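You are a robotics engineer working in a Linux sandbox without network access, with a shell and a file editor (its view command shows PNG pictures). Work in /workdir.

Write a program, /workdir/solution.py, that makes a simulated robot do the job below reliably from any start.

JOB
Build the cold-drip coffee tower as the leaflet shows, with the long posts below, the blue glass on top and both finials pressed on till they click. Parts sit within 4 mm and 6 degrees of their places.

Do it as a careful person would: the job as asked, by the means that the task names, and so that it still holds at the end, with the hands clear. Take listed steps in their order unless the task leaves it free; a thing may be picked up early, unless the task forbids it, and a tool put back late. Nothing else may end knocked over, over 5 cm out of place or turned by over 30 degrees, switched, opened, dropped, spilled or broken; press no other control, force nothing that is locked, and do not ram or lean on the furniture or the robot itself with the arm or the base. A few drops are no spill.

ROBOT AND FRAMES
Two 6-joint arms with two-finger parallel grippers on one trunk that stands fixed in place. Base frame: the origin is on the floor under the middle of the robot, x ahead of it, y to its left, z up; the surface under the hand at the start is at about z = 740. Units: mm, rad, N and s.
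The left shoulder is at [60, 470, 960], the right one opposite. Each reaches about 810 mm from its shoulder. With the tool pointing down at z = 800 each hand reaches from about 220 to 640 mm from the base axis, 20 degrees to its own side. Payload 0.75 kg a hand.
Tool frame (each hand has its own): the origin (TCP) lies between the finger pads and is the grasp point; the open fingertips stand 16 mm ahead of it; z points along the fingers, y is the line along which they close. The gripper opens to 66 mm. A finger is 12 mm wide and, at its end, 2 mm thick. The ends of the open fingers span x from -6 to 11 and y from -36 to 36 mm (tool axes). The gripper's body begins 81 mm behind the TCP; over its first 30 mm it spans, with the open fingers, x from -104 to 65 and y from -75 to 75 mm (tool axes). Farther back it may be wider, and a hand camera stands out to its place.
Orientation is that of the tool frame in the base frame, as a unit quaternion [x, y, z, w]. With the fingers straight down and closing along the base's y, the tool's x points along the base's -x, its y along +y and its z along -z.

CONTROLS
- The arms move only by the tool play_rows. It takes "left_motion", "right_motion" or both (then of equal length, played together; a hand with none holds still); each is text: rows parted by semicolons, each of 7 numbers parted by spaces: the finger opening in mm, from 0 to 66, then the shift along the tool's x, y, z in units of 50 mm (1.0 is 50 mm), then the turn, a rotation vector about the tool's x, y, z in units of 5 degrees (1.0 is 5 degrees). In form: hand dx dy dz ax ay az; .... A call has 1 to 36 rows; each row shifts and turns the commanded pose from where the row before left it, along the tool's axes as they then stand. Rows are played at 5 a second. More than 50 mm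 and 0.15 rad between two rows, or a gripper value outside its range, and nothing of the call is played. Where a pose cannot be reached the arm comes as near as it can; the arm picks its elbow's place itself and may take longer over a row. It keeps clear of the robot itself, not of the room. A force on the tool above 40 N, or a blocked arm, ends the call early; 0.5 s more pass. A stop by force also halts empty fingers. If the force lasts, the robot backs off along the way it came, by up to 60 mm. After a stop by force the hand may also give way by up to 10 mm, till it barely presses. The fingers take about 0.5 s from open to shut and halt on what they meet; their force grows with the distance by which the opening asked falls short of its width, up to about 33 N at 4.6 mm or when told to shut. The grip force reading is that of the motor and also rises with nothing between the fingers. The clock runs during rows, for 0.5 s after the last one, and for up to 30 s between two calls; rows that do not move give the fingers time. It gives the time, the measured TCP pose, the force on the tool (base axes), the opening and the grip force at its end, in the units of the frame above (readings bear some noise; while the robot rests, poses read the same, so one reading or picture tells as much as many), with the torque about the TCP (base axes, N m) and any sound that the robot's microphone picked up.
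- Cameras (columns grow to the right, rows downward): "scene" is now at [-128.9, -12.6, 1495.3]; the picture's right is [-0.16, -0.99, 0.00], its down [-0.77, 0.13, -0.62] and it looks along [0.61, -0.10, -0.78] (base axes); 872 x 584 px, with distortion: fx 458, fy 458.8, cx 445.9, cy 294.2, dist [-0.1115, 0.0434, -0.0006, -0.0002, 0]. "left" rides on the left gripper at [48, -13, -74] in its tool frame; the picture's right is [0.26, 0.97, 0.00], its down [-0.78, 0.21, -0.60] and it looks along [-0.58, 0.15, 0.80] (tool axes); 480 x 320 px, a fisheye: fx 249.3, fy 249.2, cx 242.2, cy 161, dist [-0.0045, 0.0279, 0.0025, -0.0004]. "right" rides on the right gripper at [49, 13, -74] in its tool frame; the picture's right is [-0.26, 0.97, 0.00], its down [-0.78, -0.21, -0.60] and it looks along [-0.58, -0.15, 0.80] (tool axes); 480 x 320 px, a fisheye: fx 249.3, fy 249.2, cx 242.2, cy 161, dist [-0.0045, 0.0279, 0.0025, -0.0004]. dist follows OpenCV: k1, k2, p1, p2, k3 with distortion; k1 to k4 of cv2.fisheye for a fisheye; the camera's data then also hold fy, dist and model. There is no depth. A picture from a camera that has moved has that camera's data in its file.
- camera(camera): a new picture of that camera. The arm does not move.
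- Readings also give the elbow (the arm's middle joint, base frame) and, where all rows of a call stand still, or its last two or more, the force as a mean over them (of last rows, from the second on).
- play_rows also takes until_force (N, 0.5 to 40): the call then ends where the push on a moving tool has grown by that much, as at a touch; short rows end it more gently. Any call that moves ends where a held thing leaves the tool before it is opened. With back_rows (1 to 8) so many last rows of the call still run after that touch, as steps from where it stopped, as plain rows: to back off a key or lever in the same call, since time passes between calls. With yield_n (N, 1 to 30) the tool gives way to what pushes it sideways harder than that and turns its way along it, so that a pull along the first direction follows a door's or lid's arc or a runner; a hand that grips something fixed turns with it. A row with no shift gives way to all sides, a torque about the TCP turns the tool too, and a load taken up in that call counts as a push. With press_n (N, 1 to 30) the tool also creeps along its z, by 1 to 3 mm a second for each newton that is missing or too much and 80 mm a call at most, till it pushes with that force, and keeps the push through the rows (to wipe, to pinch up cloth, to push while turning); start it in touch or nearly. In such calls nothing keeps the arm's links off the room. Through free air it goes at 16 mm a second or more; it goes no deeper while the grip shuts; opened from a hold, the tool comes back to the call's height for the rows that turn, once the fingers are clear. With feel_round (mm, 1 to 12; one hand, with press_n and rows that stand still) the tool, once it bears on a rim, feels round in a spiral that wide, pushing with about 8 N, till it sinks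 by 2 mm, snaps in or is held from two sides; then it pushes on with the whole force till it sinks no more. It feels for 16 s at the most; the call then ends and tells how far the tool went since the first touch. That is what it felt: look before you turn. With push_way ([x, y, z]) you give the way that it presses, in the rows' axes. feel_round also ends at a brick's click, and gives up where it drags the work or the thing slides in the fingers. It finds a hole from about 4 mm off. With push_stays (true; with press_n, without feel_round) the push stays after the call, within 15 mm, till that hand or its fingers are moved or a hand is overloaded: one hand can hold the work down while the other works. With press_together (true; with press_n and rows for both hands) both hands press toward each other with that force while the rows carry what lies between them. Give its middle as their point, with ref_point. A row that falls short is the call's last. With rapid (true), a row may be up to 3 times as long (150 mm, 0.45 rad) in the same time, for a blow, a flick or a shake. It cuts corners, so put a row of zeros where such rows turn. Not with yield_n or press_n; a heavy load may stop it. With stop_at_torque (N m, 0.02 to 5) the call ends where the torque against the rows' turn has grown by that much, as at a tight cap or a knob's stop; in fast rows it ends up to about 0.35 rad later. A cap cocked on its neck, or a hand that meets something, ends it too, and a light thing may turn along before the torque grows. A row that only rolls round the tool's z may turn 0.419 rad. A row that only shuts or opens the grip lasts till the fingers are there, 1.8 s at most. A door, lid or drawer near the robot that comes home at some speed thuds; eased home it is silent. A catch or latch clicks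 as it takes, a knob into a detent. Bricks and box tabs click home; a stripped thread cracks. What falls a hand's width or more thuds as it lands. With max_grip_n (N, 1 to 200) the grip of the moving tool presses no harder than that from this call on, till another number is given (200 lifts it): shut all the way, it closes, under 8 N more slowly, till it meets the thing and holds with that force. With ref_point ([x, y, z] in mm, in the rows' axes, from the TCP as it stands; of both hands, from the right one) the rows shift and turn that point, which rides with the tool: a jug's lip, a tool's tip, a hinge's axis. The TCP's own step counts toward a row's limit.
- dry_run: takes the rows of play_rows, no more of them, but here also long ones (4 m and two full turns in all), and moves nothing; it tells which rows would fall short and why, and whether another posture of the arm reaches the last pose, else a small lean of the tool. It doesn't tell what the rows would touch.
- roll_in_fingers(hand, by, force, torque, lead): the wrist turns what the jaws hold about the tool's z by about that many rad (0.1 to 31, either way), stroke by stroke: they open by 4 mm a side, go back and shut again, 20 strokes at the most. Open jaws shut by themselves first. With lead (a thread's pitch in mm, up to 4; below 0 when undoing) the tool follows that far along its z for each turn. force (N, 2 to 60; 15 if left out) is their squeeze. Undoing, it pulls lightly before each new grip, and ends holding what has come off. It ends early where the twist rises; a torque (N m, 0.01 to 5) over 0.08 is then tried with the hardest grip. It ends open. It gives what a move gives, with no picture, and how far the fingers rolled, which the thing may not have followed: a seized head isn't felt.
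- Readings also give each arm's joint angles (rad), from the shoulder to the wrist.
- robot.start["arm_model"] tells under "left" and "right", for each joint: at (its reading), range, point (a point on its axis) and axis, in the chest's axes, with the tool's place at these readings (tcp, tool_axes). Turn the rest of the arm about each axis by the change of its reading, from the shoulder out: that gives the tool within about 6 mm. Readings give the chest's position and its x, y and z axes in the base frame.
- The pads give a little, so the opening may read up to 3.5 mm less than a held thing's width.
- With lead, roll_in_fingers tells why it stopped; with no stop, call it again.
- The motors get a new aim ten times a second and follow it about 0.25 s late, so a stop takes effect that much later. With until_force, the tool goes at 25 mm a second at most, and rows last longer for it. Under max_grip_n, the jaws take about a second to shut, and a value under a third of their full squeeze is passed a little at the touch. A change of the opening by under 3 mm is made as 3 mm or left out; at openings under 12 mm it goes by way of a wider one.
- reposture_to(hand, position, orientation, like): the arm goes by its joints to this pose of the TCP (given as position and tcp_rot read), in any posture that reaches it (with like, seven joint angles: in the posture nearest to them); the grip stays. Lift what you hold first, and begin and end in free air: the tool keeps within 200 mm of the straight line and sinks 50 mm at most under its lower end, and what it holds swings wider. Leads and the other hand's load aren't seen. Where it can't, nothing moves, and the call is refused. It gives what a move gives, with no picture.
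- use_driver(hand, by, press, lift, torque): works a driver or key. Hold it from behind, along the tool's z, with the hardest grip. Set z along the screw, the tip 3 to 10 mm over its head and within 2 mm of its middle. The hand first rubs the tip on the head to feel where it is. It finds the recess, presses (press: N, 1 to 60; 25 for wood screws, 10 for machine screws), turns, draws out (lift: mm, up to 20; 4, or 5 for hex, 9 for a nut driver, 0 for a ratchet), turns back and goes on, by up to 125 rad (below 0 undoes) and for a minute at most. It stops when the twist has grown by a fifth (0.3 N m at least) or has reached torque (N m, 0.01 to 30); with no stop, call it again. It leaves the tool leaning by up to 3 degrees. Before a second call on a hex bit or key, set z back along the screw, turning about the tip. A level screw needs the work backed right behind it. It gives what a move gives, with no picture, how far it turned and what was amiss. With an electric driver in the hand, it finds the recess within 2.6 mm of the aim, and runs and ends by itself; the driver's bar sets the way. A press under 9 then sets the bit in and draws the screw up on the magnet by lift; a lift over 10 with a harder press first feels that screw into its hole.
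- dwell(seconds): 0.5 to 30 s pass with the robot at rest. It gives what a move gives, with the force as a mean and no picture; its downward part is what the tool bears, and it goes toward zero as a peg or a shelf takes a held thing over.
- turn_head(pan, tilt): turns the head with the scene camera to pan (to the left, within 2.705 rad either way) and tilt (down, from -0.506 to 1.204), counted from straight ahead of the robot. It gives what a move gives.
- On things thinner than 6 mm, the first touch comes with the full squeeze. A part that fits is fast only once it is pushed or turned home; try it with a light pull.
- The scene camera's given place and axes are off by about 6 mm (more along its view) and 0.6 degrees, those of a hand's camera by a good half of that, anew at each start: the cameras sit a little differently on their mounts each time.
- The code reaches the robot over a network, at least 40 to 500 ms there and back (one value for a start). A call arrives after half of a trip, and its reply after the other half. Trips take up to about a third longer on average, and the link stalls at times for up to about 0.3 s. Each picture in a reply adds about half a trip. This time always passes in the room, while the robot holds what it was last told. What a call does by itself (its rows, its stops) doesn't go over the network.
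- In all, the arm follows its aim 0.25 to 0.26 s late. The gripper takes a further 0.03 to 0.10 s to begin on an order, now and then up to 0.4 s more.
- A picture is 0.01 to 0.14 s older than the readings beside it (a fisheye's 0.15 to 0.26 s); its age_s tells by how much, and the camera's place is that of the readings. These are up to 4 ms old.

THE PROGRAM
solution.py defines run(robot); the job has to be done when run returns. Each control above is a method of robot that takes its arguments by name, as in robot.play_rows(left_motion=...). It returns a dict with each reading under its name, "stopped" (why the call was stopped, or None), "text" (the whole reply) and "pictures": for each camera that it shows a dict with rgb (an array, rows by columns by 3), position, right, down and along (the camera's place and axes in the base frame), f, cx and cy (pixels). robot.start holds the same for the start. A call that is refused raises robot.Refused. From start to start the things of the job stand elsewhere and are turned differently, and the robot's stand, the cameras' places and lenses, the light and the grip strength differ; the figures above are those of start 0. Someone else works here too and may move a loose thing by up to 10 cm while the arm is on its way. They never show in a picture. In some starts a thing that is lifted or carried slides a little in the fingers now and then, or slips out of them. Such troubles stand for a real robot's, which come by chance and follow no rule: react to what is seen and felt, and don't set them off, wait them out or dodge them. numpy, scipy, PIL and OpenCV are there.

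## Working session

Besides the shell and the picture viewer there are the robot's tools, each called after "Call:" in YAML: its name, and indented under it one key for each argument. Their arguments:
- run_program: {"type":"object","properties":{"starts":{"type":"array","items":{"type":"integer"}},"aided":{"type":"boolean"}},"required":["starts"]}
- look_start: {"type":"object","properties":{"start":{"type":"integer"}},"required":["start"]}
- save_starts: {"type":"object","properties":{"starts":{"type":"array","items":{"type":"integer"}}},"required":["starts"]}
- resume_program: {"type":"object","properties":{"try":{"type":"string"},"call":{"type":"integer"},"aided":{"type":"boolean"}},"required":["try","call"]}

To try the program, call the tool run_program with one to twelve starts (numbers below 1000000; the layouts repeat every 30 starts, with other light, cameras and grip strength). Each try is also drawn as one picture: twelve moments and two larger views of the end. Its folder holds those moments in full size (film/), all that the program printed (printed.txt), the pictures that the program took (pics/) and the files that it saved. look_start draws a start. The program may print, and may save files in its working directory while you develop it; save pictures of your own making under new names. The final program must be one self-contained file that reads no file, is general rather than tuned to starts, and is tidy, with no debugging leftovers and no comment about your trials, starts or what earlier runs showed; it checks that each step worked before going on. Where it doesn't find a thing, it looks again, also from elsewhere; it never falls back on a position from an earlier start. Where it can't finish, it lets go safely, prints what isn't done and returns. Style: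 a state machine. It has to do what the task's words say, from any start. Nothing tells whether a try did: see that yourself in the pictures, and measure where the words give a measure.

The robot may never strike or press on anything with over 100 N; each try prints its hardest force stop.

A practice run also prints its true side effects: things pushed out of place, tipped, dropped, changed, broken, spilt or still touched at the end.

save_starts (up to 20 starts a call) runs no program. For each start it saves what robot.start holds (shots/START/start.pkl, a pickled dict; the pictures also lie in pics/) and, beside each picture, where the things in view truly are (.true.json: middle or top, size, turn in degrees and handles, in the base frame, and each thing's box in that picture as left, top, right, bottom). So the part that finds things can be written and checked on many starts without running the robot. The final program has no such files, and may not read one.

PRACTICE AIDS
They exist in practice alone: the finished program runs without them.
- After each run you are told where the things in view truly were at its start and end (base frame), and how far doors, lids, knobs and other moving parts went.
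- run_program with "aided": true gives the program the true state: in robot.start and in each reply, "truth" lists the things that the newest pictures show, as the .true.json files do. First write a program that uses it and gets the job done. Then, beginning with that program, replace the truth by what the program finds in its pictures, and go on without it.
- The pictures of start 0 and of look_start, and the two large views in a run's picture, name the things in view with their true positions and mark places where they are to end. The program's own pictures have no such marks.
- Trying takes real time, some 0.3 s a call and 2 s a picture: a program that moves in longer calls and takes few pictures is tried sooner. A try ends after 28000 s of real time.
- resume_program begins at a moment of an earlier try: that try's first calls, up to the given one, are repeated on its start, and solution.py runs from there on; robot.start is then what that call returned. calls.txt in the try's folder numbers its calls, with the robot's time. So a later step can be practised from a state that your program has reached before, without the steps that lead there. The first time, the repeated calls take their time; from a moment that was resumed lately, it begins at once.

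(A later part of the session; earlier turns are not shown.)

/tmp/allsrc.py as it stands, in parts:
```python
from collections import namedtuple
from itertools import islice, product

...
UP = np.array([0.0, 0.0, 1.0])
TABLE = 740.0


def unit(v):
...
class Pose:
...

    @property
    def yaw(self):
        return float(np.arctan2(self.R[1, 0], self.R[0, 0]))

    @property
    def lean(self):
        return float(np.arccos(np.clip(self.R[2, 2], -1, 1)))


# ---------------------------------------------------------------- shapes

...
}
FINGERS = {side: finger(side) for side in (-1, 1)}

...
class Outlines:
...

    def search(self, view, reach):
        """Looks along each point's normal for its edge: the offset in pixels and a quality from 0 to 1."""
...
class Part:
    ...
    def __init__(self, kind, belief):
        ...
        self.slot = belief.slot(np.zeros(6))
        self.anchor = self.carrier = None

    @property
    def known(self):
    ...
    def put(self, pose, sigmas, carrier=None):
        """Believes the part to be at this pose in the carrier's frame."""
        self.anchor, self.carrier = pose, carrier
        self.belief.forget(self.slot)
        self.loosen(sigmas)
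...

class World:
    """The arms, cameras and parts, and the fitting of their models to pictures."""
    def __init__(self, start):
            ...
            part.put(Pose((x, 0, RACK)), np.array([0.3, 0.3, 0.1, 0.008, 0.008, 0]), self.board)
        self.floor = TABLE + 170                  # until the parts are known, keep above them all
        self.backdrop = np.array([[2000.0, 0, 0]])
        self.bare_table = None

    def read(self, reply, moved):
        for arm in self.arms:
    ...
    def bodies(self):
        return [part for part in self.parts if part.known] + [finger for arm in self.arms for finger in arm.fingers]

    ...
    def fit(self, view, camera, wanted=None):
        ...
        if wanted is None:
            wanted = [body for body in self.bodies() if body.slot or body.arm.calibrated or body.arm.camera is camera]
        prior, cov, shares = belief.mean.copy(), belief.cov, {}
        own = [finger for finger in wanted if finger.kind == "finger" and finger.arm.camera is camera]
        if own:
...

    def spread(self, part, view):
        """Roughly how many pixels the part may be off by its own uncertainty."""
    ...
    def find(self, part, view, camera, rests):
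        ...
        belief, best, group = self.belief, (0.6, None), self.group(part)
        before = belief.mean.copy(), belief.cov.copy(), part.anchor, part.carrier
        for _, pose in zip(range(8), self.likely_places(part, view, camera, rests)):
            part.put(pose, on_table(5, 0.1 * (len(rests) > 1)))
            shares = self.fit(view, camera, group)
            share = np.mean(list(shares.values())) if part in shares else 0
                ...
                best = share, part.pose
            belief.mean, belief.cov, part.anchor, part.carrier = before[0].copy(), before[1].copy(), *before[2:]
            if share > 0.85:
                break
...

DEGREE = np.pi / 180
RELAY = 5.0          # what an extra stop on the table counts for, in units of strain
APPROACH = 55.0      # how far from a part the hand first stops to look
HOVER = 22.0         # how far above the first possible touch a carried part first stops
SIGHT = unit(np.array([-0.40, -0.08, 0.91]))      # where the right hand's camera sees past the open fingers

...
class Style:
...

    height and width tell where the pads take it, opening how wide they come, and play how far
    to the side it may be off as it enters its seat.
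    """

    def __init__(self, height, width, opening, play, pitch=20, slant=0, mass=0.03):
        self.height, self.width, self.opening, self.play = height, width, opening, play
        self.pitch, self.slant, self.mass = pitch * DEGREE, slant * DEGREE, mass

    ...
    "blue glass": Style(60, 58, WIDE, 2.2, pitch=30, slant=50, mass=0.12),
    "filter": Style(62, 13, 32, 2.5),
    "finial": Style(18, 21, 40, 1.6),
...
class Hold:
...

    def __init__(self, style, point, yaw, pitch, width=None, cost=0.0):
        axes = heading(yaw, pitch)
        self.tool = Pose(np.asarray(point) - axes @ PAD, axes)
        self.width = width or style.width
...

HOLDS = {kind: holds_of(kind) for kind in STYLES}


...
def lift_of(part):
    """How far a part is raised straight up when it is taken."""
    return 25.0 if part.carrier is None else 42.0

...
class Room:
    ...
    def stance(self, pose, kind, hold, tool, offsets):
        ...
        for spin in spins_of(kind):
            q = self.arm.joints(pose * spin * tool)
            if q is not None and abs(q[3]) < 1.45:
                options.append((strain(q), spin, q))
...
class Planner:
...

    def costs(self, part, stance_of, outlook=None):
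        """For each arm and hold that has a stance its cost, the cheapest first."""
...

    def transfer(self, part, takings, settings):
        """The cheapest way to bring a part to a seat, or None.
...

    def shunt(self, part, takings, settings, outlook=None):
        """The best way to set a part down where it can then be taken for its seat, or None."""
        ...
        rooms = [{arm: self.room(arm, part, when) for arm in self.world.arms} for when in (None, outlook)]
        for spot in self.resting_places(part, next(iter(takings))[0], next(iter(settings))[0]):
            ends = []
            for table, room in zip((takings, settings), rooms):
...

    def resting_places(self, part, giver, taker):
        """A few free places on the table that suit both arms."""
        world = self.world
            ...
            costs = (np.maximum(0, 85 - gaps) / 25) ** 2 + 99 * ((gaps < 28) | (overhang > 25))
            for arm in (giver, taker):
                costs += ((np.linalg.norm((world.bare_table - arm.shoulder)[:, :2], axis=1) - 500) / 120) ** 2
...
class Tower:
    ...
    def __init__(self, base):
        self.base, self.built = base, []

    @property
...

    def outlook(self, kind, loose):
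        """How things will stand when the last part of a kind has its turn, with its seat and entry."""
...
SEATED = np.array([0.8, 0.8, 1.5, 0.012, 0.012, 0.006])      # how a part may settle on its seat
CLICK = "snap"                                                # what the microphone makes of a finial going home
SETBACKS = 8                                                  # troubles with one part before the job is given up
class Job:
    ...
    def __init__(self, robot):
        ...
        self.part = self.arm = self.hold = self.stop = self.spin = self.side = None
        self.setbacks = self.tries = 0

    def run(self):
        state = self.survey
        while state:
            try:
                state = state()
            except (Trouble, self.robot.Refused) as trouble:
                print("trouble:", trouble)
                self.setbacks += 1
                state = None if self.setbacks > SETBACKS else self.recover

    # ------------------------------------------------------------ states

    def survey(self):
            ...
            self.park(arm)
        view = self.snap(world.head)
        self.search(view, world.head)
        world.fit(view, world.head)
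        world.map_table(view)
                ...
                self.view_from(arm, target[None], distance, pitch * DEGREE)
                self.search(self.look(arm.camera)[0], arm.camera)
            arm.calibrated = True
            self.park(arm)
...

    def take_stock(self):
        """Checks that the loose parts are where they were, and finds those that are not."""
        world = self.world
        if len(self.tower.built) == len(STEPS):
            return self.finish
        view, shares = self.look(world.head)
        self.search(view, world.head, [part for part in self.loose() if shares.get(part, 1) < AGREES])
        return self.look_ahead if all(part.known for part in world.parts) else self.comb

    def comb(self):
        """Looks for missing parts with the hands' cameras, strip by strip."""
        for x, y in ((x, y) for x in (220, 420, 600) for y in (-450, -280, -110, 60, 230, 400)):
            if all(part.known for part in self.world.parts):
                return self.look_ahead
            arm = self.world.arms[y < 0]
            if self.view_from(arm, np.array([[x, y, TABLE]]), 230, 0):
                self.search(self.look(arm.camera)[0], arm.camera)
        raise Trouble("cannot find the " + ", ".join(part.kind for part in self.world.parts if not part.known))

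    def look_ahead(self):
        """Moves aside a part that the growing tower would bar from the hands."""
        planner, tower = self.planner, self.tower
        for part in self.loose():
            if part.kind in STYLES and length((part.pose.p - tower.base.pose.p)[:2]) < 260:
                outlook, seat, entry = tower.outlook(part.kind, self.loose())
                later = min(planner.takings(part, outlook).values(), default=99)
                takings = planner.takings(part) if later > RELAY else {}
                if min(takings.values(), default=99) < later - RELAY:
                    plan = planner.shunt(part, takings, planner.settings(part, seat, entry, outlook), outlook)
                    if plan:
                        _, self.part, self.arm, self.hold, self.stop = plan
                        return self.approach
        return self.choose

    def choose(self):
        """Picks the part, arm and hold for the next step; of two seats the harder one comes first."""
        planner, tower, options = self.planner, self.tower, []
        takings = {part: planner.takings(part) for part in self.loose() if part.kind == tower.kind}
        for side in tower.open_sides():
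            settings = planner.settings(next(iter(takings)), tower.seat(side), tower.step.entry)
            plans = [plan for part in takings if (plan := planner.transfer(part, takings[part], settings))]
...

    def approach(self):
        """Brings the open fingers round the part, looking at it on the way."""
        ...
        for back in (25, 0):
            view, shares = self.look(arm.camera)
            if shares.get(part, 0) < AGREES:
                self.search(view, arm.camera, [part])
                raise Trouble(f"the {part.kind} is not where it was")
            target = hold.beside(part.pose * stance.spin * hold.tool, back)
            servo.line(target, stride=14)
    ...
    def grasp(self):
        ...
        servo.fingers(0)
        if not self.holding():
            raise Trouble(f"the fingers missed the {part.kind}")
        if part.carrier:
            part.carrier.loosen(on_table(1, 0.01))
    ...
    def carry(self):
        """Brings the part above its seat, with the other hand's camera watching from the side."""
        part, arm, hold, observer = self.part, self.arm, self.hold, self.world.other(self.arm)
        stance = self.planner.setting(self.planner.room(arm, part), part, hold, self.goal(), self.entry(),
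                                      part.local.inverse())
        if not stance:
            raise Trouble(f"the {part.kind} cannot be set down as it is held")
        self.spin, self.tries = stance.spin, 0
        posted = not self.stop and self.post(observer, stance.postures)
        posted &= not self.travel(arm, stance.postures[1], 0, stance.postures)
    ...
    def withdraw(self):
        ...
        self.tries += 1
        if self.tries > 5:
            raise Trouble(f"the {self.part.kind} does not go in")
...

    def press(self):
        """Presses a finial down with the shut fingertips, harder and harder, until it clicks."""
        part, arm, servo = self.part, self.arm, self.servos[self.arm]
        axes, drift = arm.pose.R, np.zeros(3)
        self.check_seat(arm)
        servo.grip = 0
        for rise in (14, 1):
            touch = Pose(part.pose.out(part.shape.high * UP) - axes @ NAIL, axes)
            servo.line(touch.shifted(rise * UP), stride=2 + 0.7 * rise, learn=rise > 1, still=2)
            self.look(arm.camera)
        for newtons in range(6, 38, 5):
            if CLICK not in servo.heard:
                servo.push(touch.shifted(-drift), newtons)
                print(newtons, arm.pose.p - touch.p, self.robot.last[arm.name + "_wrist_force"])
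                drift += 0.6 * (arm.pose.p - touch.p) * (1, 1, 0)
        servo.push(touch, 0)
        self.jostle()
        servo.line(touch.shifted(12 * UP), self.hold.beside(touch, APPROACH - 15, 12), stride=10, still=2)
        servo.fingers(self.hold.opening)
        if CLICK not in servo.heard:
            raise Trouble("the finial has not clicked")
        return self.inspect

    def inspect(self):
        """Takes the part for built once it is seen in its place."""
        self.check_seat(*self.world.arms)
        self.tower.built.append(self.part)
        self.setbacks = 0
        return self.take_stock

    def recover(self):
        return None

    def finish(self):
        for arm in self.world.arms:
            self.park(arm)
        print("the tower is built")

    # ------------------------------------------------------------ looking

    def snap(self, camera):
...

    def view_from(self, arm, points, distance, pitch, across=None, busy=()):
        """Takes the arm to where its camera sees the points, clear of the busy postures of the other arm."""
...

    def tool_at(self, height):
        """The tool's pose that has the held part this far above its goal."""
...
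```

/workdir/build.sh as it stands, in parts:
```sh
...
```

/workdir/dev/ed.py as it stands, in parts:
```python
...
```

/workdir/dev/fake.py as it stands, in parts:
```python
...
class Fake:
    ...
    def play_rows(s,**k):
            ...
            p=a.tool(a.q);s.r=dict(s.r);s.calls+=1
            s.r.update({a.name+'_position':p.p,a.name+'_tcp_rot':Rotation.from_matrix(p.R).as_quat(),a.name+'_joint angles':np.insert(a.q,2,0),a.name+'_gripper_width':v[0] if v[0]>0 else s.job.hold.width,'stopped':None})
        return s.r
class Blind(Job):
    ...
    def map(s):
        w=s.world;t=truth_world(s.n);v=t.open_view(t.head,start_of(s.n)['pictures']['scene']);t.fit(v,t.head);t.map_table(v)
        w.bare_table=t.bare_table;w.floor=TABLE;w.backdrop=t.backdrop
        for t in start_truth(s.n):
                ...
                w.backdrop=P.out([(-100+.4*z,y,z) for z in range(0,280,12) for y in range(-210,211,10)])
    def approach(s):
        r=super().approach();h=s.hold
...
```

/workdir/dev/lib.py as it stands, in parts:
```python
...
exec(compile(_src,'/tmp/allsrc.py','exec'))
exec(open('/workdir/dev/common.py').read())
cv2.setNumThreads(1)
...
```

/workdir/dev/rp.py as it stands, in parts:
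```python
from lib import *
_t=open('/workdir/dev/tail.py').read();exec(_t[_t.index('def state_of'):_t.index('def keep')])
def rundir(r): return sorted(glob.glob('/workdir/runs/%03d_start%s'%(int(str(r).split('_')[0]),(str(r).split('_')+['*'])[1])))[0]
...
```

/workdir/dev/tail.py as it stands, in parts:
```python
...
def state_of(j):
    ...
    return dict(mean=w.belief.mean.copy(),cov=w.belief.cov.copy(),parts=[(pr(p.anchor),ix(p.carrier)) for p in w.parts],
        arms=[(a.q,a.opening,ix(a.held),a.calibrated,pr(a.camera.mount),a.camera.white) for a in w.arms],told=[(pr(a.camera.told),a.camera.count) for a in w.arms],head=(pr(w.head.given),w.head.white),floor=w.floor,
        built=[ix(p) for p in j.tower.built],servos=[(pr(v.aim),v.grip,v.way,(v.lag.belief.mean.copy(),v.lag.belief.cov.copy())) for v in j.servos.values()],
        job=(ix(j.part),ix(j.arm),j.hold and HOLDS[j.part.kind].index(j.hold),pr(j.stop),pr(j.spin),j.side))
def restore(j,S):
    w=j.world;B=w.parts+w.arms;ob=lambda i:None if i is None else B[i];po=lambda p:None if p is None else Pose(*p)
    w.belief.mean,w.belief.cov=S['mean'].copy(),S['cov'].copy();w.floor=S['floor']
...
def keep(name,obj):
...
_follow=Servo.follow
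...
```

View /workdir/pics/a.png

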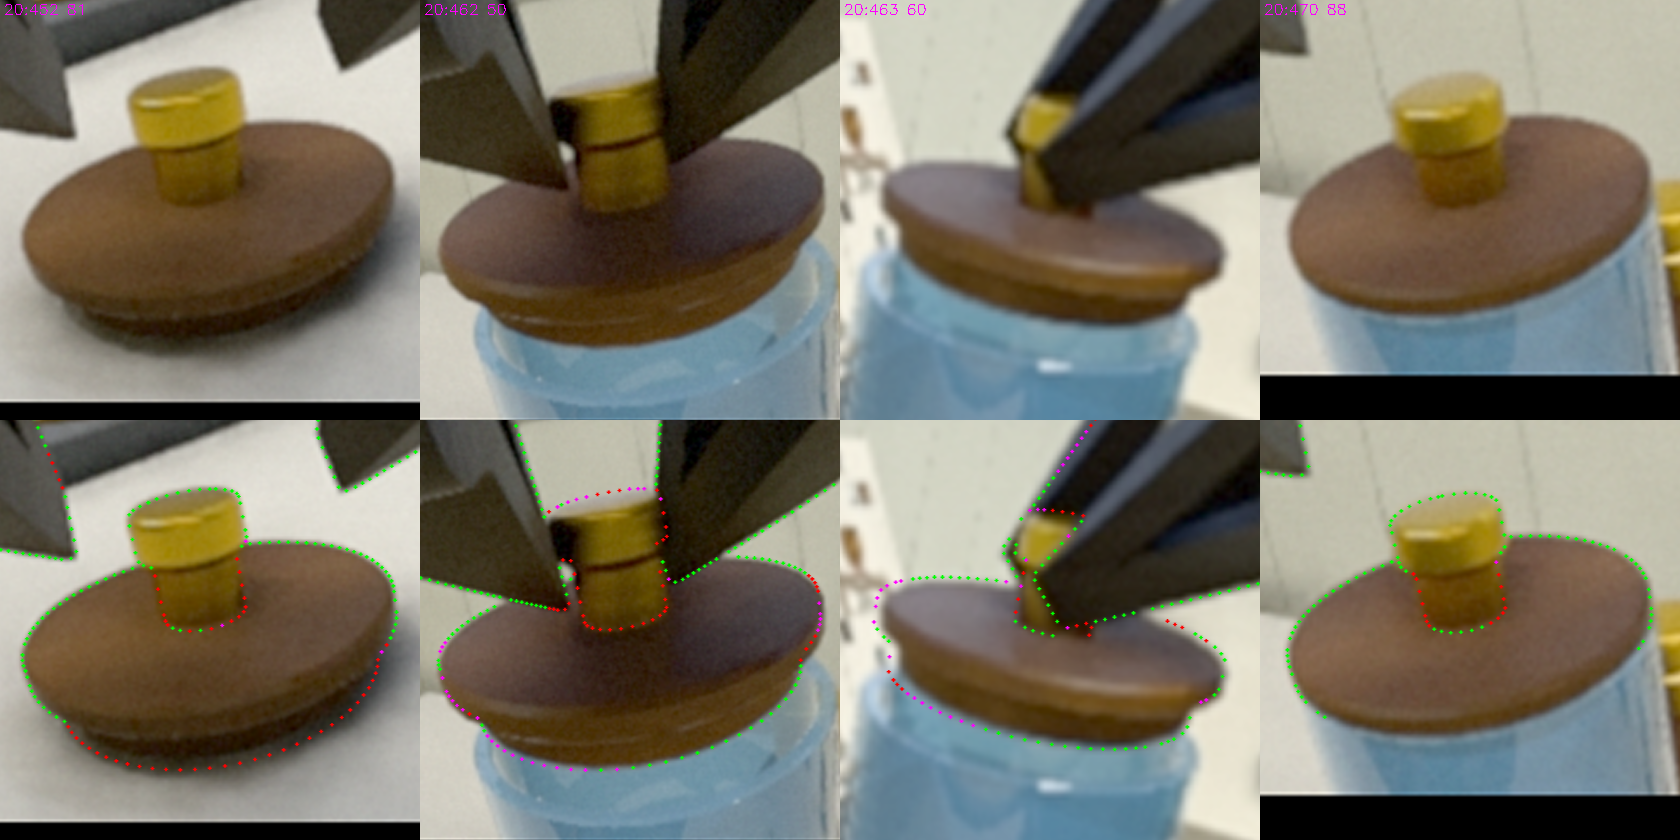

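```bash
cd /workdir && cat > /tmp/e.py <<'EOF'
import sys;sys.path.insert(0,'/workdir/dev')
from ed import *
# ---- world
sub(W,'''class World:''','''def toppled(kind):
    """The poses in which a round part may lie, or stand on its head, at the table's origin."""
    if kind not in BALANCE:
        return []
    _, _, radii, heights = SHAPES[kind].bands.T[:4]
    hull = ConvexHull(np.c_[np.r_[radii, -radii, 0], np.r_[heights, heights, SHAPES[kind].high[2]]])
    poses = []
    for (x, z, offset), ends in zip(hull.equations, hull.points[hull.simplices]):
        along = (ends - (0, BALANCE[kind])) @ (z, -x)
        if x > -0.01 and z > -0.9 and along.min() < 0 < along.max():
            axes = about_y(np.arctan2(x, -z))
            rest = Pose((0, 0, TABLE - offset) - (axes @ SHAPES[kind].middle) * (1, 1, 0), axes)
            poses += [Pose(R=about_z(yaw)) * rest for yaw in np.arange(0, 360, 12 if x > 0.01 else 360) * DEGREE]
    return poses


class World:''')
sub(M,'TABLE = 740.0','TABLE = 740.0\nDEGREE = np.pi / 180')
sub(P,'DEGREE = np.pi / 180\n','')
sub(PA,'FINGERS = {','''# Height of the centre of gravity of the parts that can topple.
BALANCE = {"long post": 55, "short post": 40, "carafe": 32, "amber glass": 30, "blue glass": 40, "filter": 20,
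           "finial": 14, "lid": 10}
FINGERS = {''')
sub(W,'''        return [part for part in self.parts if part.known] + [finger for arm in self.arms for finger in arm.fingers]''',
'''        return [part for part in self.parts if part.known] + [finger for arm in self.arms for finger in arm.fingers]''')
sub(W,'''            wanted = [body for body in self.bodies() if body.slot or body.arm.calibrated or body.arm.camera is camera]
''','''            wanted = [body for body in self.bodies() if body.slot
                      or body.arm.opening > 3 and (body.arm.calibrated or body.arm.camera is camera)]
''')
sub(W,'''    def spread(self, part, view):''','''    def seek(self, part, view, camera, share, sigmas):
        """Searches round a part's pose for one that shows more of its outline than this share; tells the best share."""
        belief = self.belief
        best = mean, cov = belief.mean, belief.cov
        for scale, scatter in ((0.5, 0), (1, 0), (0.6, 1), (0.6, 1)):
            belief.mean, belief.cov = mean.copy(), cov.copy()
            part.loosen(scale * sigmas)
            belief.mean[part.slot] += scatter * self.random.multivariate_normal(
                np.zeros(6), (belief.cov - cov)[part.slot, part.slot], check_valid="ignore")
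            found = self.fit(view, camera, self.group(part)).get(part, 0)
            if found > max(share + 0.12, AGREES):
                share, best = found, (belief.mean, belief.cov)
            if share > 0.75:
                break
        belief.mean, belief.cov = best
        view.pose = camera.pose
        return share

    def spread(self, part, view):''')
sub(W,'''            part.put(pose, on_table(5, 0.1 * (len(rests) > 1)))
''','''            part.put(pose, on_table(5, 0.12 * (len(rests) > 1)))
''')
sub(W,'''        self.floor = TABLE + 170                  # until the parts are known, keep above them all
''','')
sub(W,'''        self.floor = TABLE
''','')
sub(W,'''    def read(self, reply, moved):''','''    @property
    def missing(self):
        return [part for part in self.parts if part.anchor is None or part.doubted]

    @property
    def floor(self):
        """How low the arms may go: while parts are missing, they keep above them."""
        return TABLE + (170 if self.bare_table is None else 85 if self.missing else 0)

    def read(self, reply, moved):''')
sub(B,'''        self.anchor = self.carrier = None
''','''        self.anchor = self.carrier = None
        self.doubted = False         # it was not seen where it is believed to be
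''')
sub(B,'''        self.anchor, self.carrier = pose, carrier
''','''        self.anchor, self.carrier, self.doubted = pose, carrier, False
''')
sub(W,'''part.anchor, part.carrier
        for _, pose''','''part.anchor, part.carrier, part.doubted
        for _, pose''')
sub(W,'''            belief.mean, belief.cov, part.anchor, part.carrier = before[0].copy(), before[1].copy(), *before[2:]
''','''            belief.mean, belief.cov = before[0].copy(), before[1].copy()
            part.anchor, part.carrier, part.doubted = before[2:]
''')
# ---- plan
sub(P,'''    def __init__(self, height, width, opening, play, pitch=20, slant=0, mass=0.03):
        self.height, self.width, self.opening, self.play = height, width, opening, play
''','''    def __init__(self, height, width, opening, play, pitch=20, slant=0, mass=0.03, lift=42):
        self.height, self.width, self.opening, self.play, self.lift = height, width, opening, play, lift
''')
sub(P,'''    height and width tell where the pads take it, opening how wide they come, and play how far
    to the side it may be off as it enters its seat.''','''    height and width tell where the pads take it, opening how wide they come, play how far to the side
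    it may be off as it enters its seat, and lift how far it has to rise to be free of a peg or a seat.''')
sub(P,'32, 2.5)','32, 2.5, lift=70)')
sub(P,'return 25.0 if part.carrier is None else 42.0','return 25.0 if part.carrier is None else STYLES[part.kind].lift')
sub(P,'''    def __init__(self, style, point, yaw, pitch, width=None, cost=0.0):
        axes = heading(yaw, pitch)
        self.tool = Pose(np.asarray(point) - axes @ PAD, axes)''','''    def __init__(self, style, point, yaw, pitch, width=None, cost=0.0, shy=0.0):
        axes = heading(yaw, pitch)
        self.tool = Pose(np.asarray(point) - axes @ (PAD + shy * UP), axes)''')
sub(P,'''HOLDS = {kind: holds_of(kind) for kind in STYLES}
''','''def side_holds_of(kind):
    """Holds for a part that lies on its side; a thin one is taken with the very tips of the fingers."""
    style = STYLES[kind]
    return [Hold(style, (0, 0, style.height), 0, pitch, shy=max(0, 12.5 - style.width / 2))
            for pitch in np.arange(40, 91, 5) * DEGREE]


HOLDS = {kind: holds_of(kind) for kind in STYLES}
SIDE_HOLDS = {kind: side_holds_of(kind) for kind in STYLES}
''')
sub(P,'''            q = self.arm.joints(pose * spin * tool)
            if q is not None and abs(q[3]) < 1.45:''','''            q = self.arm.joints(pose * spin * tool)
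            if q is not None and abs(q[3]) < 1.45 and (pose.lean < TOPPLED or abs((pose * spin * tool).R[2, 1]) < 0.12):''')
sub(P,'''SIGHT = unit(''','''TOPPLED = 0.7        # the lean from which a part counts as lying
SIGHT = unit(''')
between(P,'    def costs(self,','    def transfer(self,','''    def costs(self, part, holds, stance_of, outlook):
        """For each arm and hold that has a stance its cost, the cheapest first."""
        rooms = [self.room(arm, part, outlook) for arm in self.world.arms]
        found = [((room.arm, hold), stance.cost + hold.cost / 2) for room in rooms for hold in holds[part.kind]
                 if (stance := stance_of(room, hold))]
        return dict(sorted(found, key=lambda entry: entry[1]))

    def takings(self, part, outlook=None):
        holds = SIDE_HOLDS if part.kind != "bridge" and part.pose.lean > TOPPLED else HOLDS
        return self.costs(part, holds, lambda room, hold: self.taking(room, part, hold), outlook)

    def settings(self, part, seat, entry, outlook=None):
        return self.costs(part, HOLDS, lambda room, hold: self.setting(room, part, hold, seat, entry), outlook)

''')
sub(P,'''    def resting_places(self,''','''    def unblock(self, part, loose):
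        """The best way to move aside a neighbour that keeps the hands from a part, or None."""
        plans, now = [], min(self.takings(part).values(), default=99)
        for other in loose:
            if other is not part and other.kind in STYLES and length((other.pose.p - part.pose.p)[:2]) < 200:
                later = min(self.takings(part, Outlook([other], np.zeros((0, 3)))).values(), default=99)
                takings = self.takings(other) if later < now - 2 * RELAY else {}
                plan = self.shunt(other, takings, takings, shun=part)
                if plan:
                    plans.append(plan._replace(cost=plan.cost + later))
        return min(plans, key=lambda plan: plan.cost, default=None)

    def resting_places(self,''')
sub(P,'''    def shunt(self, part, takings, settings, outlook=None):''','''    def shunt(self, part, takings, settings, outlook=None, shun=None):''')
sub(P,'''next(iter(settings))[0]):
''','''next(iter(settings))[0], shun):
''')
sub(P,'''    def resting_places(self, part, giver, taker):
        """A few free places on the table that suit both arms."""''','''    def resting_places(self, part, giver, taker, shun=None):
        """A few free places on the table that suit both arms, well away from a part that is to be shunned."""''')
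sub(P,'''            for arm in (giver, taker):''','''            if shun:
                costs += 99 * (np.linalg.norm(world.bare_table - shun.pose.p, axis=1) < 200)
            for arm in (giver, taker):''')
# ---- job
sub(J,'''        self.base, self.built = base, []
''','''        self.base, self.built, self.clicked = base, [], set()
''')
sub(J,'''    def outlook(self, kind, loose):''','''    def seats(self, part, side):
        """Whether the part sits in the next place."""
        return (part.kind == self.kind and part.carrier is self.base and not part.doubted and part.local.lean < 5 * DEGREE
                and np.hypot(*offset_of(part, part.local, self.place(side))) < 3.5)

    def admit(self, part):
        """Counts a part as built if it is home in an open place."""
        home = any(self.seats(part, side) for side in self.open_sides()) and (part.kind != "finial" or part in self.clicked)
        self.built += [part] * home
        return home

    def outlook(self, kind, loose):''')
between(J,'    def run(self):','    # ------------------------------------------------------------ states','''    def run(self):
        state = self.survey
        while state:
            try:
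                state = state()
            except (Trouble, self.robot.Refused) as trouble:
                print("trouble:", trouble)
                self.setbacks += 1
                state = self.give_up if self.setbacks > SETBACKS else self.recover

''')
sub(J,'''        view = self.snap(world.head)
        self.search(view, world.head)
''','''        view = self.snap(world.head)
        self.search(view, world.head, {})
''')
sub(J,'''                self.search(self.look(arm.camera)[0], arm.camera)
            arm.calibrated = True''','''                self.scan(arm.camera)
            arm.calibrated = True''')
between(J,'    def take_stock(self):','    def approach(self):','''    def take_stock(self):
        """Checks that the loose parts are where they were, and finds those that are not."""
        if any(map(self.tower.admit, self.loose())):
            self.setbacks = 0
        if len(self.tower.built) == len(STEPS):
            return self.finish
        self.scan(self.world.head)
        return self.comb if self.world.missing else self.look_ahead

    def comb(self):
        """Looks for missing parts with the arms out of the way, then with the hands' cameras from place to place."""
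        world = self.world
        for arm in world.arms:
            self.park(arm)
        self.scan(world.head)
        spots = [np.array([x, y, TABLE]) for x in (230, 430, 620) for y in (-480, -300, -120, 60, 240, 420)]
        for spot in [self.last_seen, *sorted(spots, key=lambda spot: length(spot - self.last_seen))]:
            for arm in sorted(world.arms, key=lambda arm: length(arm.shoulder - spot))[:1 + (spot is self.last_seen)]:
                if not world.missing:
                    return self.take_stock
                if self.view_from(arm, spot[None], 260, 15 * DEGREE):
                    self.scan(arm.camera)
        if world.missing:
            self.setbacks += SETBACKS // 2
            raise Trouble("cannot find the " + ", ".join(part.kind for part in world.missing))
        return self.take_stock

    def look_ahead(self):
        """Moves aside a part that the growing tower would bar from the hands."""
        planner, tower, loose = self.planner, self.tower, self.loose()
        for part in loose:
            if part.kind in STYLES and part.carrier is not tower.base and length((part.pose.p - tower.base.pose.p)[:2]) < 260:
                outlook, seat, entry = tower.outlook(part.kind, loose)
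                later = min(planner.takings(part, outlook).values(), default=99)
                takings, plan = planner.takings(part) if later > RELAY else {}, None
                if min(takings.values(), default=99) < later - RELAY:
                    plan = planner.shunt(part, takings, planner.settings(part, seat, entry, outlook), outlook)
                elif later == 99:
                    plan = planner.unblock(part, loose)
                if plan:
                    return self.begin(plan)
        return self.choose

    def choose(self):
        """Picks the part, arm and hold for the next step; of two seats the harder one comes first."""
        planner, tower, options = self.planner, self.tower, []
        parts = [part for part in self.loose() if part.kind == tower.kind]
        takings = {part: planner.takings(part) for part in [part for part in parts if part.carrier is tower.base] or parts}
        for side in tower.open_sides():
            settings = planner.settings(next(iter(takings)), tower.seat(side), tower.step.entry)
            plans = [plan for part in takings if (plan := planner.transfer(part, takings[part], settings))]
            if plans:
                options.append((min(settings.values()), min(plans, key=lambda plan: plan.cost), side))
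        if options:
            return self.begin(*max(options, key=lambda option: option[0])[1:])
        for part in takings:
            if plan := planner.unblock(part, self.loose()):
                return self.begin(plan)
        raise Trouble(f"no way to bring the {tower.kind} to its seat")

    def begin(self, plan, side=None):
        _, self.part, self.arm, self.hold, self.stop = plan
        self.side, self.tries = side, 0
        return self.approach

''')
sub(J,'''            view, shares = self.look(arm.camera)
            if shares.get(part, 0) < AGREES:
                self.search(view, arm.camera, [part])
                raise Trouble(f"the {part.kind} is not where it was")
            target''','''            believed = part.pose.p
            if self.find_near(part, arm.camera, ASTRAY * (1, 1, 1, 1, 1, 1) if part.carrier else on_table(6, 0.15)) < AGREES:
                self.doubt(part)
            if part.doubted or length(part.pose.p - believed) > 12:
                raise Trouble(f"the {part.kind} is not where it was")
            target''')
sub(J,'ASTRAY * (1, 1, 1, 1, 1, 1) if','ASTRAY if')
sub(J,'''        if not self.holding():
            raise Trouble(f"the fingers missed''','''        if not self.holding():
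            self.doubt(part)
            raise Trouble(f"the fingers missed''')
sub(J,'''        self.spin, self.tries = stance.spin, 0
''','''        self.spin = stance.spin
''')
sub(J,'''        if self.tries > 5:''','''        if self.tries % 4 == 0:''')
between(J,'    def press(self):','    # ------------------------------------------------------------ looking','''    def press(self):
        """Presses a finial down with the shut fingertips, harder and harder, until it clicks."""
        part, arm, servo = self.part, self.arm, self.servos[self.arm]
        axes, drift = arm.pose.R, np.zeros(3)
        if self.find_near(part, arm.camera, ASTRAY) < AGREES or not self.tower.seats(part, self.side):
            return self.inspect
        servo.grip = 0
        for rise in (14, 1):
            touch = Pose(part.pose.out(part.shape.high * UP) - axes @ NAIL, axes)
            servo.line(touch.shifted(rise * UP), stride=2 + 0.7 * rise, learn=rise > 1, still=2)
            if rise > 1:
                self.look(arm.camera)
        try:
            for newtons in (8, 15, 21, 26, 31, 36, 41):
                if CLICK not in servo.heard:
                    servo.push(touch.shifted(-drift), newtons)
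                    drift += 0.6 * (arm.pose.p - touch.p) * (1, 1, 0)
            servo.push(touch, 0)
        except Trouble as trouble:
            print("trouble:", trouble)
        self.jostle()
        servo.line(touch.shifted(12 * UP), self.hold.beside(touch, APPROACH - 15, 12), stride=10, still=2)
        servo.fingers(self.hold.opening)
        if CLICK in servo.heard:
            self.tower.clicked.add(part)
            return self.inspect
        self.tries += 1
        return self.press if self.tries % 3 else self.inspect

    def inspect(self):
        """Checks with the hands' cameras that the part is home."""
        part, shares = self.part, []
        for arm in (self.arm, self.world.other(self.arm)):
            shares.append(self.find_near(part, arm.camera, ASTRAY))
            if shares[-1] > 0.7 and self.tower.seats(part, self.side):
                break
        if max(shares) < AGREES:
            self.doubt(part)
        if not self.tower.admit(part):
            raise Trouble(f"the {part.kind} is not home")
        self.setbacks = 0
        return self.take_stock

    def recover(self):
        """Works out what has become of the part in hand, and frees the hand to go on from there."""
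        part, arm = self.part, self.arm
        if not arm:
            return self.take_stock if self.world.bare_table is not None else self.survey
        if arm.held and self.holding():
            return self.regain
        if arm.held:
            self.last_seen = np.r_[part.pose.p[:2], TABLE]
            part.anchor = part.carrier = arm.held = None
            self.servos[arm].lag.load(0)
        self.servos[arm].fingers(max(self.hold.opening, arm.opening))
        self.arm = None
        if Room(self.world, arm).clearance(arm.q, arm.opening) < 15:
            self.servos[arm].line(self.hold.beside(arm.pose, 40), stride=10)
        return self.take_stock

    def regain(self):
        """Lifts the held part clear and tries again with it; if that has failed before, by way of the table."""
        part, arm = self.part, self.arm
        beside, above = self.offset() if self.spin else (99, 0)
        if beside < 30 and above < self.entry() + HOVER - 5:
            self.servos[arm].line(arm.pose.shifted((self.entry() + HOVER - above) * UP), stride=6, learn=False)
        self.jostle()
        self.find_near(part, arm.camera, SLID)
        if self.stop or self.setbacks % 2 == 0 or not self.stance():
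            self.stop = self.planner.way_down(part, arm, self.hold)
            if not self.stop:
                raise Trouble(f"no place to set the {part.kind} down")
        return self.carry

    def finish(self):
        for arm in self.world.arms:
            self.park(arm)
        print("the tower is built")

    def give_up(self):
        """Sets down what is held, clears the hands away and tells what is left undone."""
        for attempt in (self.put_away, *(partial(self.park, arm) for arm in self.world.arms)):
            try:
                attempt()
            except (Trouble, self.robot.Refused) as trouble:
                print("trouble:", trouble)
        print("not done:", ", ".join(step.kind for step in STEPS[len(self.tower.built):]) or "parking the arms")

    def put_away(self):
        if self.arm and self.arm.held and self.holding():
            self.stop = self.planner.way_down(self.part, self.arm, self.hold)
            if self.stop:
                self.carry()
                self.set_down()

''')
sub(M,'from itertools','from functools import partial\nfrom itertools')
sub(J,'''        stance = self.planner.setting(self.planner.room(arm, part), part, hold, self.goal(), self.entry(),
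                                      part.local.inverse())
''','''        stance = self.stance()
''')
sub(J,'''        part, arm, hold, observer = self.part, self.arm, self.hold, self.world.other(self.arm)''','''        part, arm, observer = self.part, self.arm, self.world.other(self.arm)''')
sub(J,'''    def tool_at(self, height):''','''    def stance(self):
        """How the arm would stand with the held part at its goal."""
        return self.planner.setting(self.planner.room(self.arm, self.part), self.part, self.hold, self.goal(),
                                    self.entry(), self.part.local.inverse())

    def tool_at(self, height):''')
sub(J,'''        self.side, self.tries = side, 0
''','''        self.side, self.spin, self.tries = side, None, 0
''')
between(J,'    def search(self,','    def view_from(self,','''    def scan(self, camera):
        view, shares = self.look(camera)
        self.search(view, camera, shares)

    def search(self, view, camera, shares):
        """Searches a view for the loose parts that are missing, or that it does not show where they should be."""
        world, tower = self.world, self.tower
        for part in self.loose():
            part.doubted &= shares.get(part, 0) < 0.6
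            if part in world.missing or shares.get(part, 1) < AGREES:
                rests = [standing(part.kind), toppled(part.kind)][:1 + (part in world.missing and self.setbacks > 0)]
                if any(world.find(part, view, camera, poses) for poses in rests if poses):
                    world.fit(view, camera, world.group(part))
                elif part.anchor is None and part.kind == tower.kind and self.setbacks:
                    self.search_seats(part, view, camera)

    def search_seats(self, part, view, camera):
        """Looks whether a lost part has fallen into its seat."""
        for side in self.tower.open_sides():
            part.put(self.tower.place(side), SEATED, self.world.base)
            if self.world.seek(part, view, camera, 0, ASTRAY) > 0.6:
                return
        part.anchor = part.carrier = None

    def find_near(self, part, camera, sigmas):
        """Looks at a part, and if it does not show well, round about it; tells the share of its outline found."""
        view, shares = self.look(camera)
        if shares.get(part, 1) < 0.62:
            return self.world.seek(part, view, camera, shares[part], sigmas)
        return shares.get(part, 0)

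    def doubt(self, part):
        part.doubted, self.last_seen = True, part.pose.out(part.shape.middle)

    def watch(self, *arms):
        """Looks at the held part, the holding hand first."""
        shares = [self.find_near(self.part, arm.camera, SLID) for arm in sorted(arms, key=lambda arm: not arm.held)]
        if not self.holding():
            raise Trouble(f"the {self.part.kind} has left the fingers")
        if max(shares) < AGREES:
            raise Trouble(f"the {self.part.kind} is not seen in the fingers")

''')
sub(J,'''        self.setbacks = self.tries = 0
''','''        self.setbacks = self.tries = 0
        self.last_seen = self.centre()
''')
sub(J,'''CLICK = "snap" ''','''SLID = np.array([6, 0.5, 6, 0.04, 0.2, 0.04])                # how it may slide in them
ASTRAY = np.array([3, 3, 5, 0.1, 0.1, 0.05])                 # how a part may lean or hang on a peg or a seat
CLICK = "snap" ''')
sub(P,'''    def unblock(self,''','''    def way_down(self, part, arm, hold):
        """The best resting place for a part as it is held, or None."""
        room = self.room(arm, part)
        options = [(stance.cost, spot) for spot in self.resting_places(part, arm, arm)
                   if (stance := self.setting(room, part, hold, spot, 0, part.local.inverse()))]
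        return min(options, key=lambda option: option[0], default=(0, None))[1]

    def unblock(self,''')
# ---- dev
T='dev/tail.py'
sub(T,"floor=w.floor,","doubted=[p.doubted for p in w.parts],clicked=[ix(p) for p in j.tower.clicked],more=(j.setbacks,j.tries,j.last_seen,[v.heard for v in j.servos.values()]),")
sub(T,";w.floor=S['floor']","")
sub(T,"j.hold and HOLDS[j.part.kind].index(j.hold)","j.hold and (HOLDS[j.part.kind]+SIDE_HOLDS[j.part.kind]).index(j.hold)")
sub(T,"else HOLDS[j.part.kind][h]","else (HOLDS[j.part.kind]+SIDE_HOLDS[j.part.kind])[h]")
sub(T,"    if 'backdrop' in S:","""    for p,d in zip(w.parts,S.get('doubted',[])): p.doubted=d
    j.tower.clicked={ob(i) for i in S.get('clicked',[])}
    if 'more' in S:
        j.setbacks,j.tries,j.last_seen,H=S['more']
        for v,h in zip(j.servos.values(),H): v.heard=h
    if 'backdrop' in S:""")
sub(T,"recover finish'","recover regain finish give_up'")
sub(T,"            if n=='inspect': say(","            if n=='inspect' and s.part.known: say(")
sub(T,"class Dev(Job):","""_seek=World.seek
def seek(w,part,view,cam,share,sig):
    p0=part.pose;r=_seek(w,part,view,cam,share,sig);t=p0.twist_to(part.pose)
    if r>share: say('      seek %s %d -> %d moved %s turned %.1f'%(part.kind,100*share,100*r,t[:3],np.degrees(length(t[3:]))))
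    return r
World.seek=seek
_find=World.find
def find(w,part,view,cam,rests):
    was=part.known and part.pose.p;r=_find(w,part,view,cam,rests)
    if w.bare_table is not None: say('      find',part.kind,len(rests),'was',was,'->',r and (part.pose.p,round(np.degrees(part.pose.lean))))
    return r
World.find=find
_push=Servo.push
def push(s,t,n):
    try: _push(s,t,n)
    finally: say('   %d push %d'%(s.robot.n,n),s.arm.pose.p-t.p,s.robot.last[s.arm.name+'_wrist_force'])
Servo.push=push
class Dev(Job):""")
sub('dev/fake.py',"w.floor=TABLE;","")
EOF
python3 /tmp/e.py && export OMP_NUM_THREADS=1 && cd dev && cat > t13.py <<'EOF'
from lib import *
for k in BALANCE:
    P=toppled(k);print(k,len(P),sorted({(round(np.degrees(p.lean)),round(p.out(SHAPES[k].points)[:,2].min()-740,1)) for p in P}))
EOF
python3 t13.py; timeout 550 python3 fake.py 3 0 1 2
```

```text
long post 31 [(90, np.float64(0.0)), (180, np.float64(0.0))]
short post 31 [(90, np.float64(0.0)), (180, np.float64(0.0))]
carafe 31 [(89, np.float64(0.0)), (180, np.float64(0.0))]
amber glass 61 [(71, np.float64(0.0)), (90, np.float64(0.0)), (180, np.float64(0.0))]
blue glass 31 [(90, np.float64(0.0)), (180, np.float64(0.0))]
filter 31 [(100, np.float64(0.0)), (180, np.float64(0.0))]
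finial 61 [(87, np.float64(0.0)), (130, np.float64(0.0)), (180, np.float64(0.0))]
lid 61 [(90, np.float64(0.0)), (140, np.float64(0.0)), (180, np.float64(0.0))]
3 t39 sim1135 pics299 blu:R30~ car:R10 lon:L50 lon:L30 bri:R0 amb:R20 fil:R20 sho:L55 sho:L30 bri:L45 fin:R30 fin:L40 fin:L40 fin:L40 fin:L40 fin:L40 fin:L40 fin:L40 fin:L40 trouble: the finial is not home
trouble: the finial is not home
trouble: the finial is not home
trouble: the finial is not home
trouble: the finial is not home
trouble: the finial is not home
trouble: the finial is not home
trouble: the finial is not home
trouble: the finial is not home
not done: finial, finial, blue glass, lid
0 t44 sim1181 pics305 car:R10 lon:L20~ lon:R30 (obs True 406) lon:L40 bri:R15 amb:R20 fil:R20 sho:L45 sho:L30~ sho:R20 bri:R30r fin:R40 fin:R40 fin:R40 fin:R40 fin:R40 fin:R40 fin:R40 fin:R40 fin:R40 trouble: the finial is not home
trouble: the finial is not home
trouble: the finial is not home
trouble: the finial is not home
trouble: the finial is not home
trouble: the finial is not home
trouble: the finial is not home
trouble: the finial is not home
trouble: the finial is not home
not done: finial, finial, blue glass, lid
1 t41 sim1116 pics293 car:R50 lon:L30 lon:L30 bri:L15 (obs True 396) amb:L40 fil:R55 sho:L30 sho:L30 bri:L45 fin:L40 fin:L40 fin:L40 fin:L40 fin:L40 fin:L40 fin:L40 fin:L40 fin:L40 trouble: the finial is not home
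trouble: the finial is not home
trouble: the finial is not home
trouble: the finial is not home
trouble: the finial is not home
trouble: the finial is not home
trouble: the finial is not home
trouble: the finial is not home
trouble: the finial is not home
not done: finial, finial, blue glass, lid
2 t52 sim1172 pics299 car:R20 lon:L30~ lon:R20 (obs True 400) lon:L45 bri:R15 amb:R20 fil:R30 sho:R40 (obs True 397) sho:R40 bri:R15 fin:R10 fin:R20 fin:R20 fin:R20 fin:R20 fin:R20 fin:R20 fin:R20 fin:R20 trouble: the finial is not home
trouble: the finial is not home
trouble: the finial is not home
trouble: the finial is not home
trouble: the finial is not home
trouble: the finial is not home
trouble: the finial is not home
trouble: the finial is not home
trouble: the finial is not home
not done: finial, finial, blue glass, lid
```

```bash
cd /workdir && cat > /tmp/e.py <<'EOF'
import sys;sys.path.insert(0,'/workdir/dev')
from ed import *
sub(W,'along.min() < 0 < along.max():','along.min() < 0 < along.max() and np.ptp(along) > 8:')
sub('dev/fake.py',"'stopped':None}","'stopped':None,'heard':'snap'}")
sub('dev/fake.py',"    def approach(s):","    def press(s):\n        s.servos[s.arm].heard='';return super().press()\n    def approach(s):")
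EOF
python3 /tmp/e.py && export OMP_NUM_THREADS=1 && cd dev && python3 t13.py; timeout 550 python3 fake.py 3 0 1 2 4 5; cd ..; ./build.sh ""
```

```text
long post 30 [(90, np.float64(0.0))]
short post 30 [(90, np.float64(0.0))]
carafe 31 [(89, np.float64(0.0)), (180, np.float64(0.0))]
amber glass 61 [(71, np.float64(0.0)), (90, np.float64(0.0)), (180, np.float64(0.0))]
blue glass 31 [(90, np.float64(0.0)), (180, np.float64(0.0))]
filter 31 [(100, np.float64(0.0)), (180, np.float64(0.0))]
finial 31 [(87, np.float64(0.0)), (180, np.float64(0.0))]
lid 31 [(140, np.float64(0.0)), (180, np.float64(0.0))]
2218 solution.py
multiprocessing.pool.RemoteTraceback: 
"""
Traceback (most recent call last):
  File "/workdir/dev/fake.py", line 54, in job
    with contextlib.redirect_stdout(io.StringIO()) as o: j.run()
                                                         ~~~~~^^
  File "/tmp/allsrc.py", line 1637, in run
    state = state()
  File "/tmp/allsrc.py", line 1666, in take_stock
    if any(map(self.tower.admit, self.loose())):
       ~~~^^^^^^^^^^^^^^^^^^^^^^^^^^^^^^^^^^^^^
  File "/tmp/allsrc.py", line 1571, in admit
    home = any(self.seats(part, side) for side in self.open_sides()) and (part.kind != "finial" or part in self.clicked)
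                                                  ~~~~~~~~~~~~~~~^^
  File "/tmp/allsrc.py", line 1555, in open_sides
    if self.kind not in PAIRED:
       ^^^^^^^^^
  File "/tmp/allsrc.py", line 1552, in kind
    return self.step.kind
           ^^^^^^^^^
  File "/tmp/allsrc.py", line 1548, in step
    return STEPS[len(self.built)]
           ~~~~~^^^^^^^^^^^^^^^^^
IndexError: list index out of range
"""

The above exception was the direct cause of the following exception:

Traceback (most recent call last):
  File "/workdir/dev/fake.py", line 57, in <module>
    for x in Pool(2).imap(job,list(map(int,sys.argv[1:])) or range(30),1): print(x,flush=True)
             ~~~~~~~~~~~~^^^^^^^^^^^^^^^^^^^^^^^^^^^^^^^^^^^^^^^^^^^^^^^^
IndexError: list index out of range
```

```bash
cd /workdir && cat > /tmp/e.py <<'EOF'
import sys;sys.path.insert(0,'/workdir/dev')
from ed import *
sub(J,'''        if any(map(self.tower.admit, self.loose())):
            self.setbacks = 0
        if len(self.tower.built) == len(STEPS):
            return self.finish
''','''        if len(self.tower.built) == len(STEPS):
            return self.finish
        if any(map(self.tower.admit, self.loose())):
            return self.take_stock
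''')
EOF
python3 /tmp/e.py && export OMP_NUM_THREADS=1 && cd dev && timeout 550 python3 fake.py 3 0 1 2 4 5; cd ..; ./build.sh ""
```

```text
3 t34 sim428 pics182 blu:R30~ car:R10 lon:L50 lon:L30 bri:R0 amb:R20 fil:R20 sho:L55 sho:L30 bri:L45 fin:R30 fin:R30 blu:R30 lid:R40 
0 t31 sim482 pics188 car:R10 lon:L20~ lon:R30 (obs True 406) lon:L40 bri:R15 amb:R20 fil:R20 sho:L45 sho:L30~ sho:R20 bri:R30r fin:R40 fin:R20 blu:R50 lid:R30 
1 t31 sim415 pics176 car:R50 lon:L30 lon:L30 bri:L15 (obs True 396) amb:L40 fil:R55 sho:L30 sho:L30 bri:L45 fin:L40 fin:L20 blu:R65 lid:L30 
2 t39 sim471 pics182 car:R20 lon:L30~ lon:R20 (obs True 400) lon:L45 bri:R15 amb:R20 fil:R30 sho:R40 (obs True 397) sho:R40 bri:R15 fin:R10 fin:R0 blu:R20 lid:R10 
4 t39 sim497 pics188 car:R20 lon:R55 (obs True 397) lon:L30 bri:R0 amb:R20 fil:R30 sho:R40 (obs True 397) sho:R40 bri:L15~ bri:R0 fin:R20 fin:L0~ fin:R20 blu:R10 lid:R20 
5 t36 sim418 pics176 car:R10 lon:L30 lon:L30 bri:R30 amb:R10 fil:R10 sho:L30 sho:L40 bri:L15r fin:R40 fin:R10 blu:R20 lid:R20 
2218 solution.py
```

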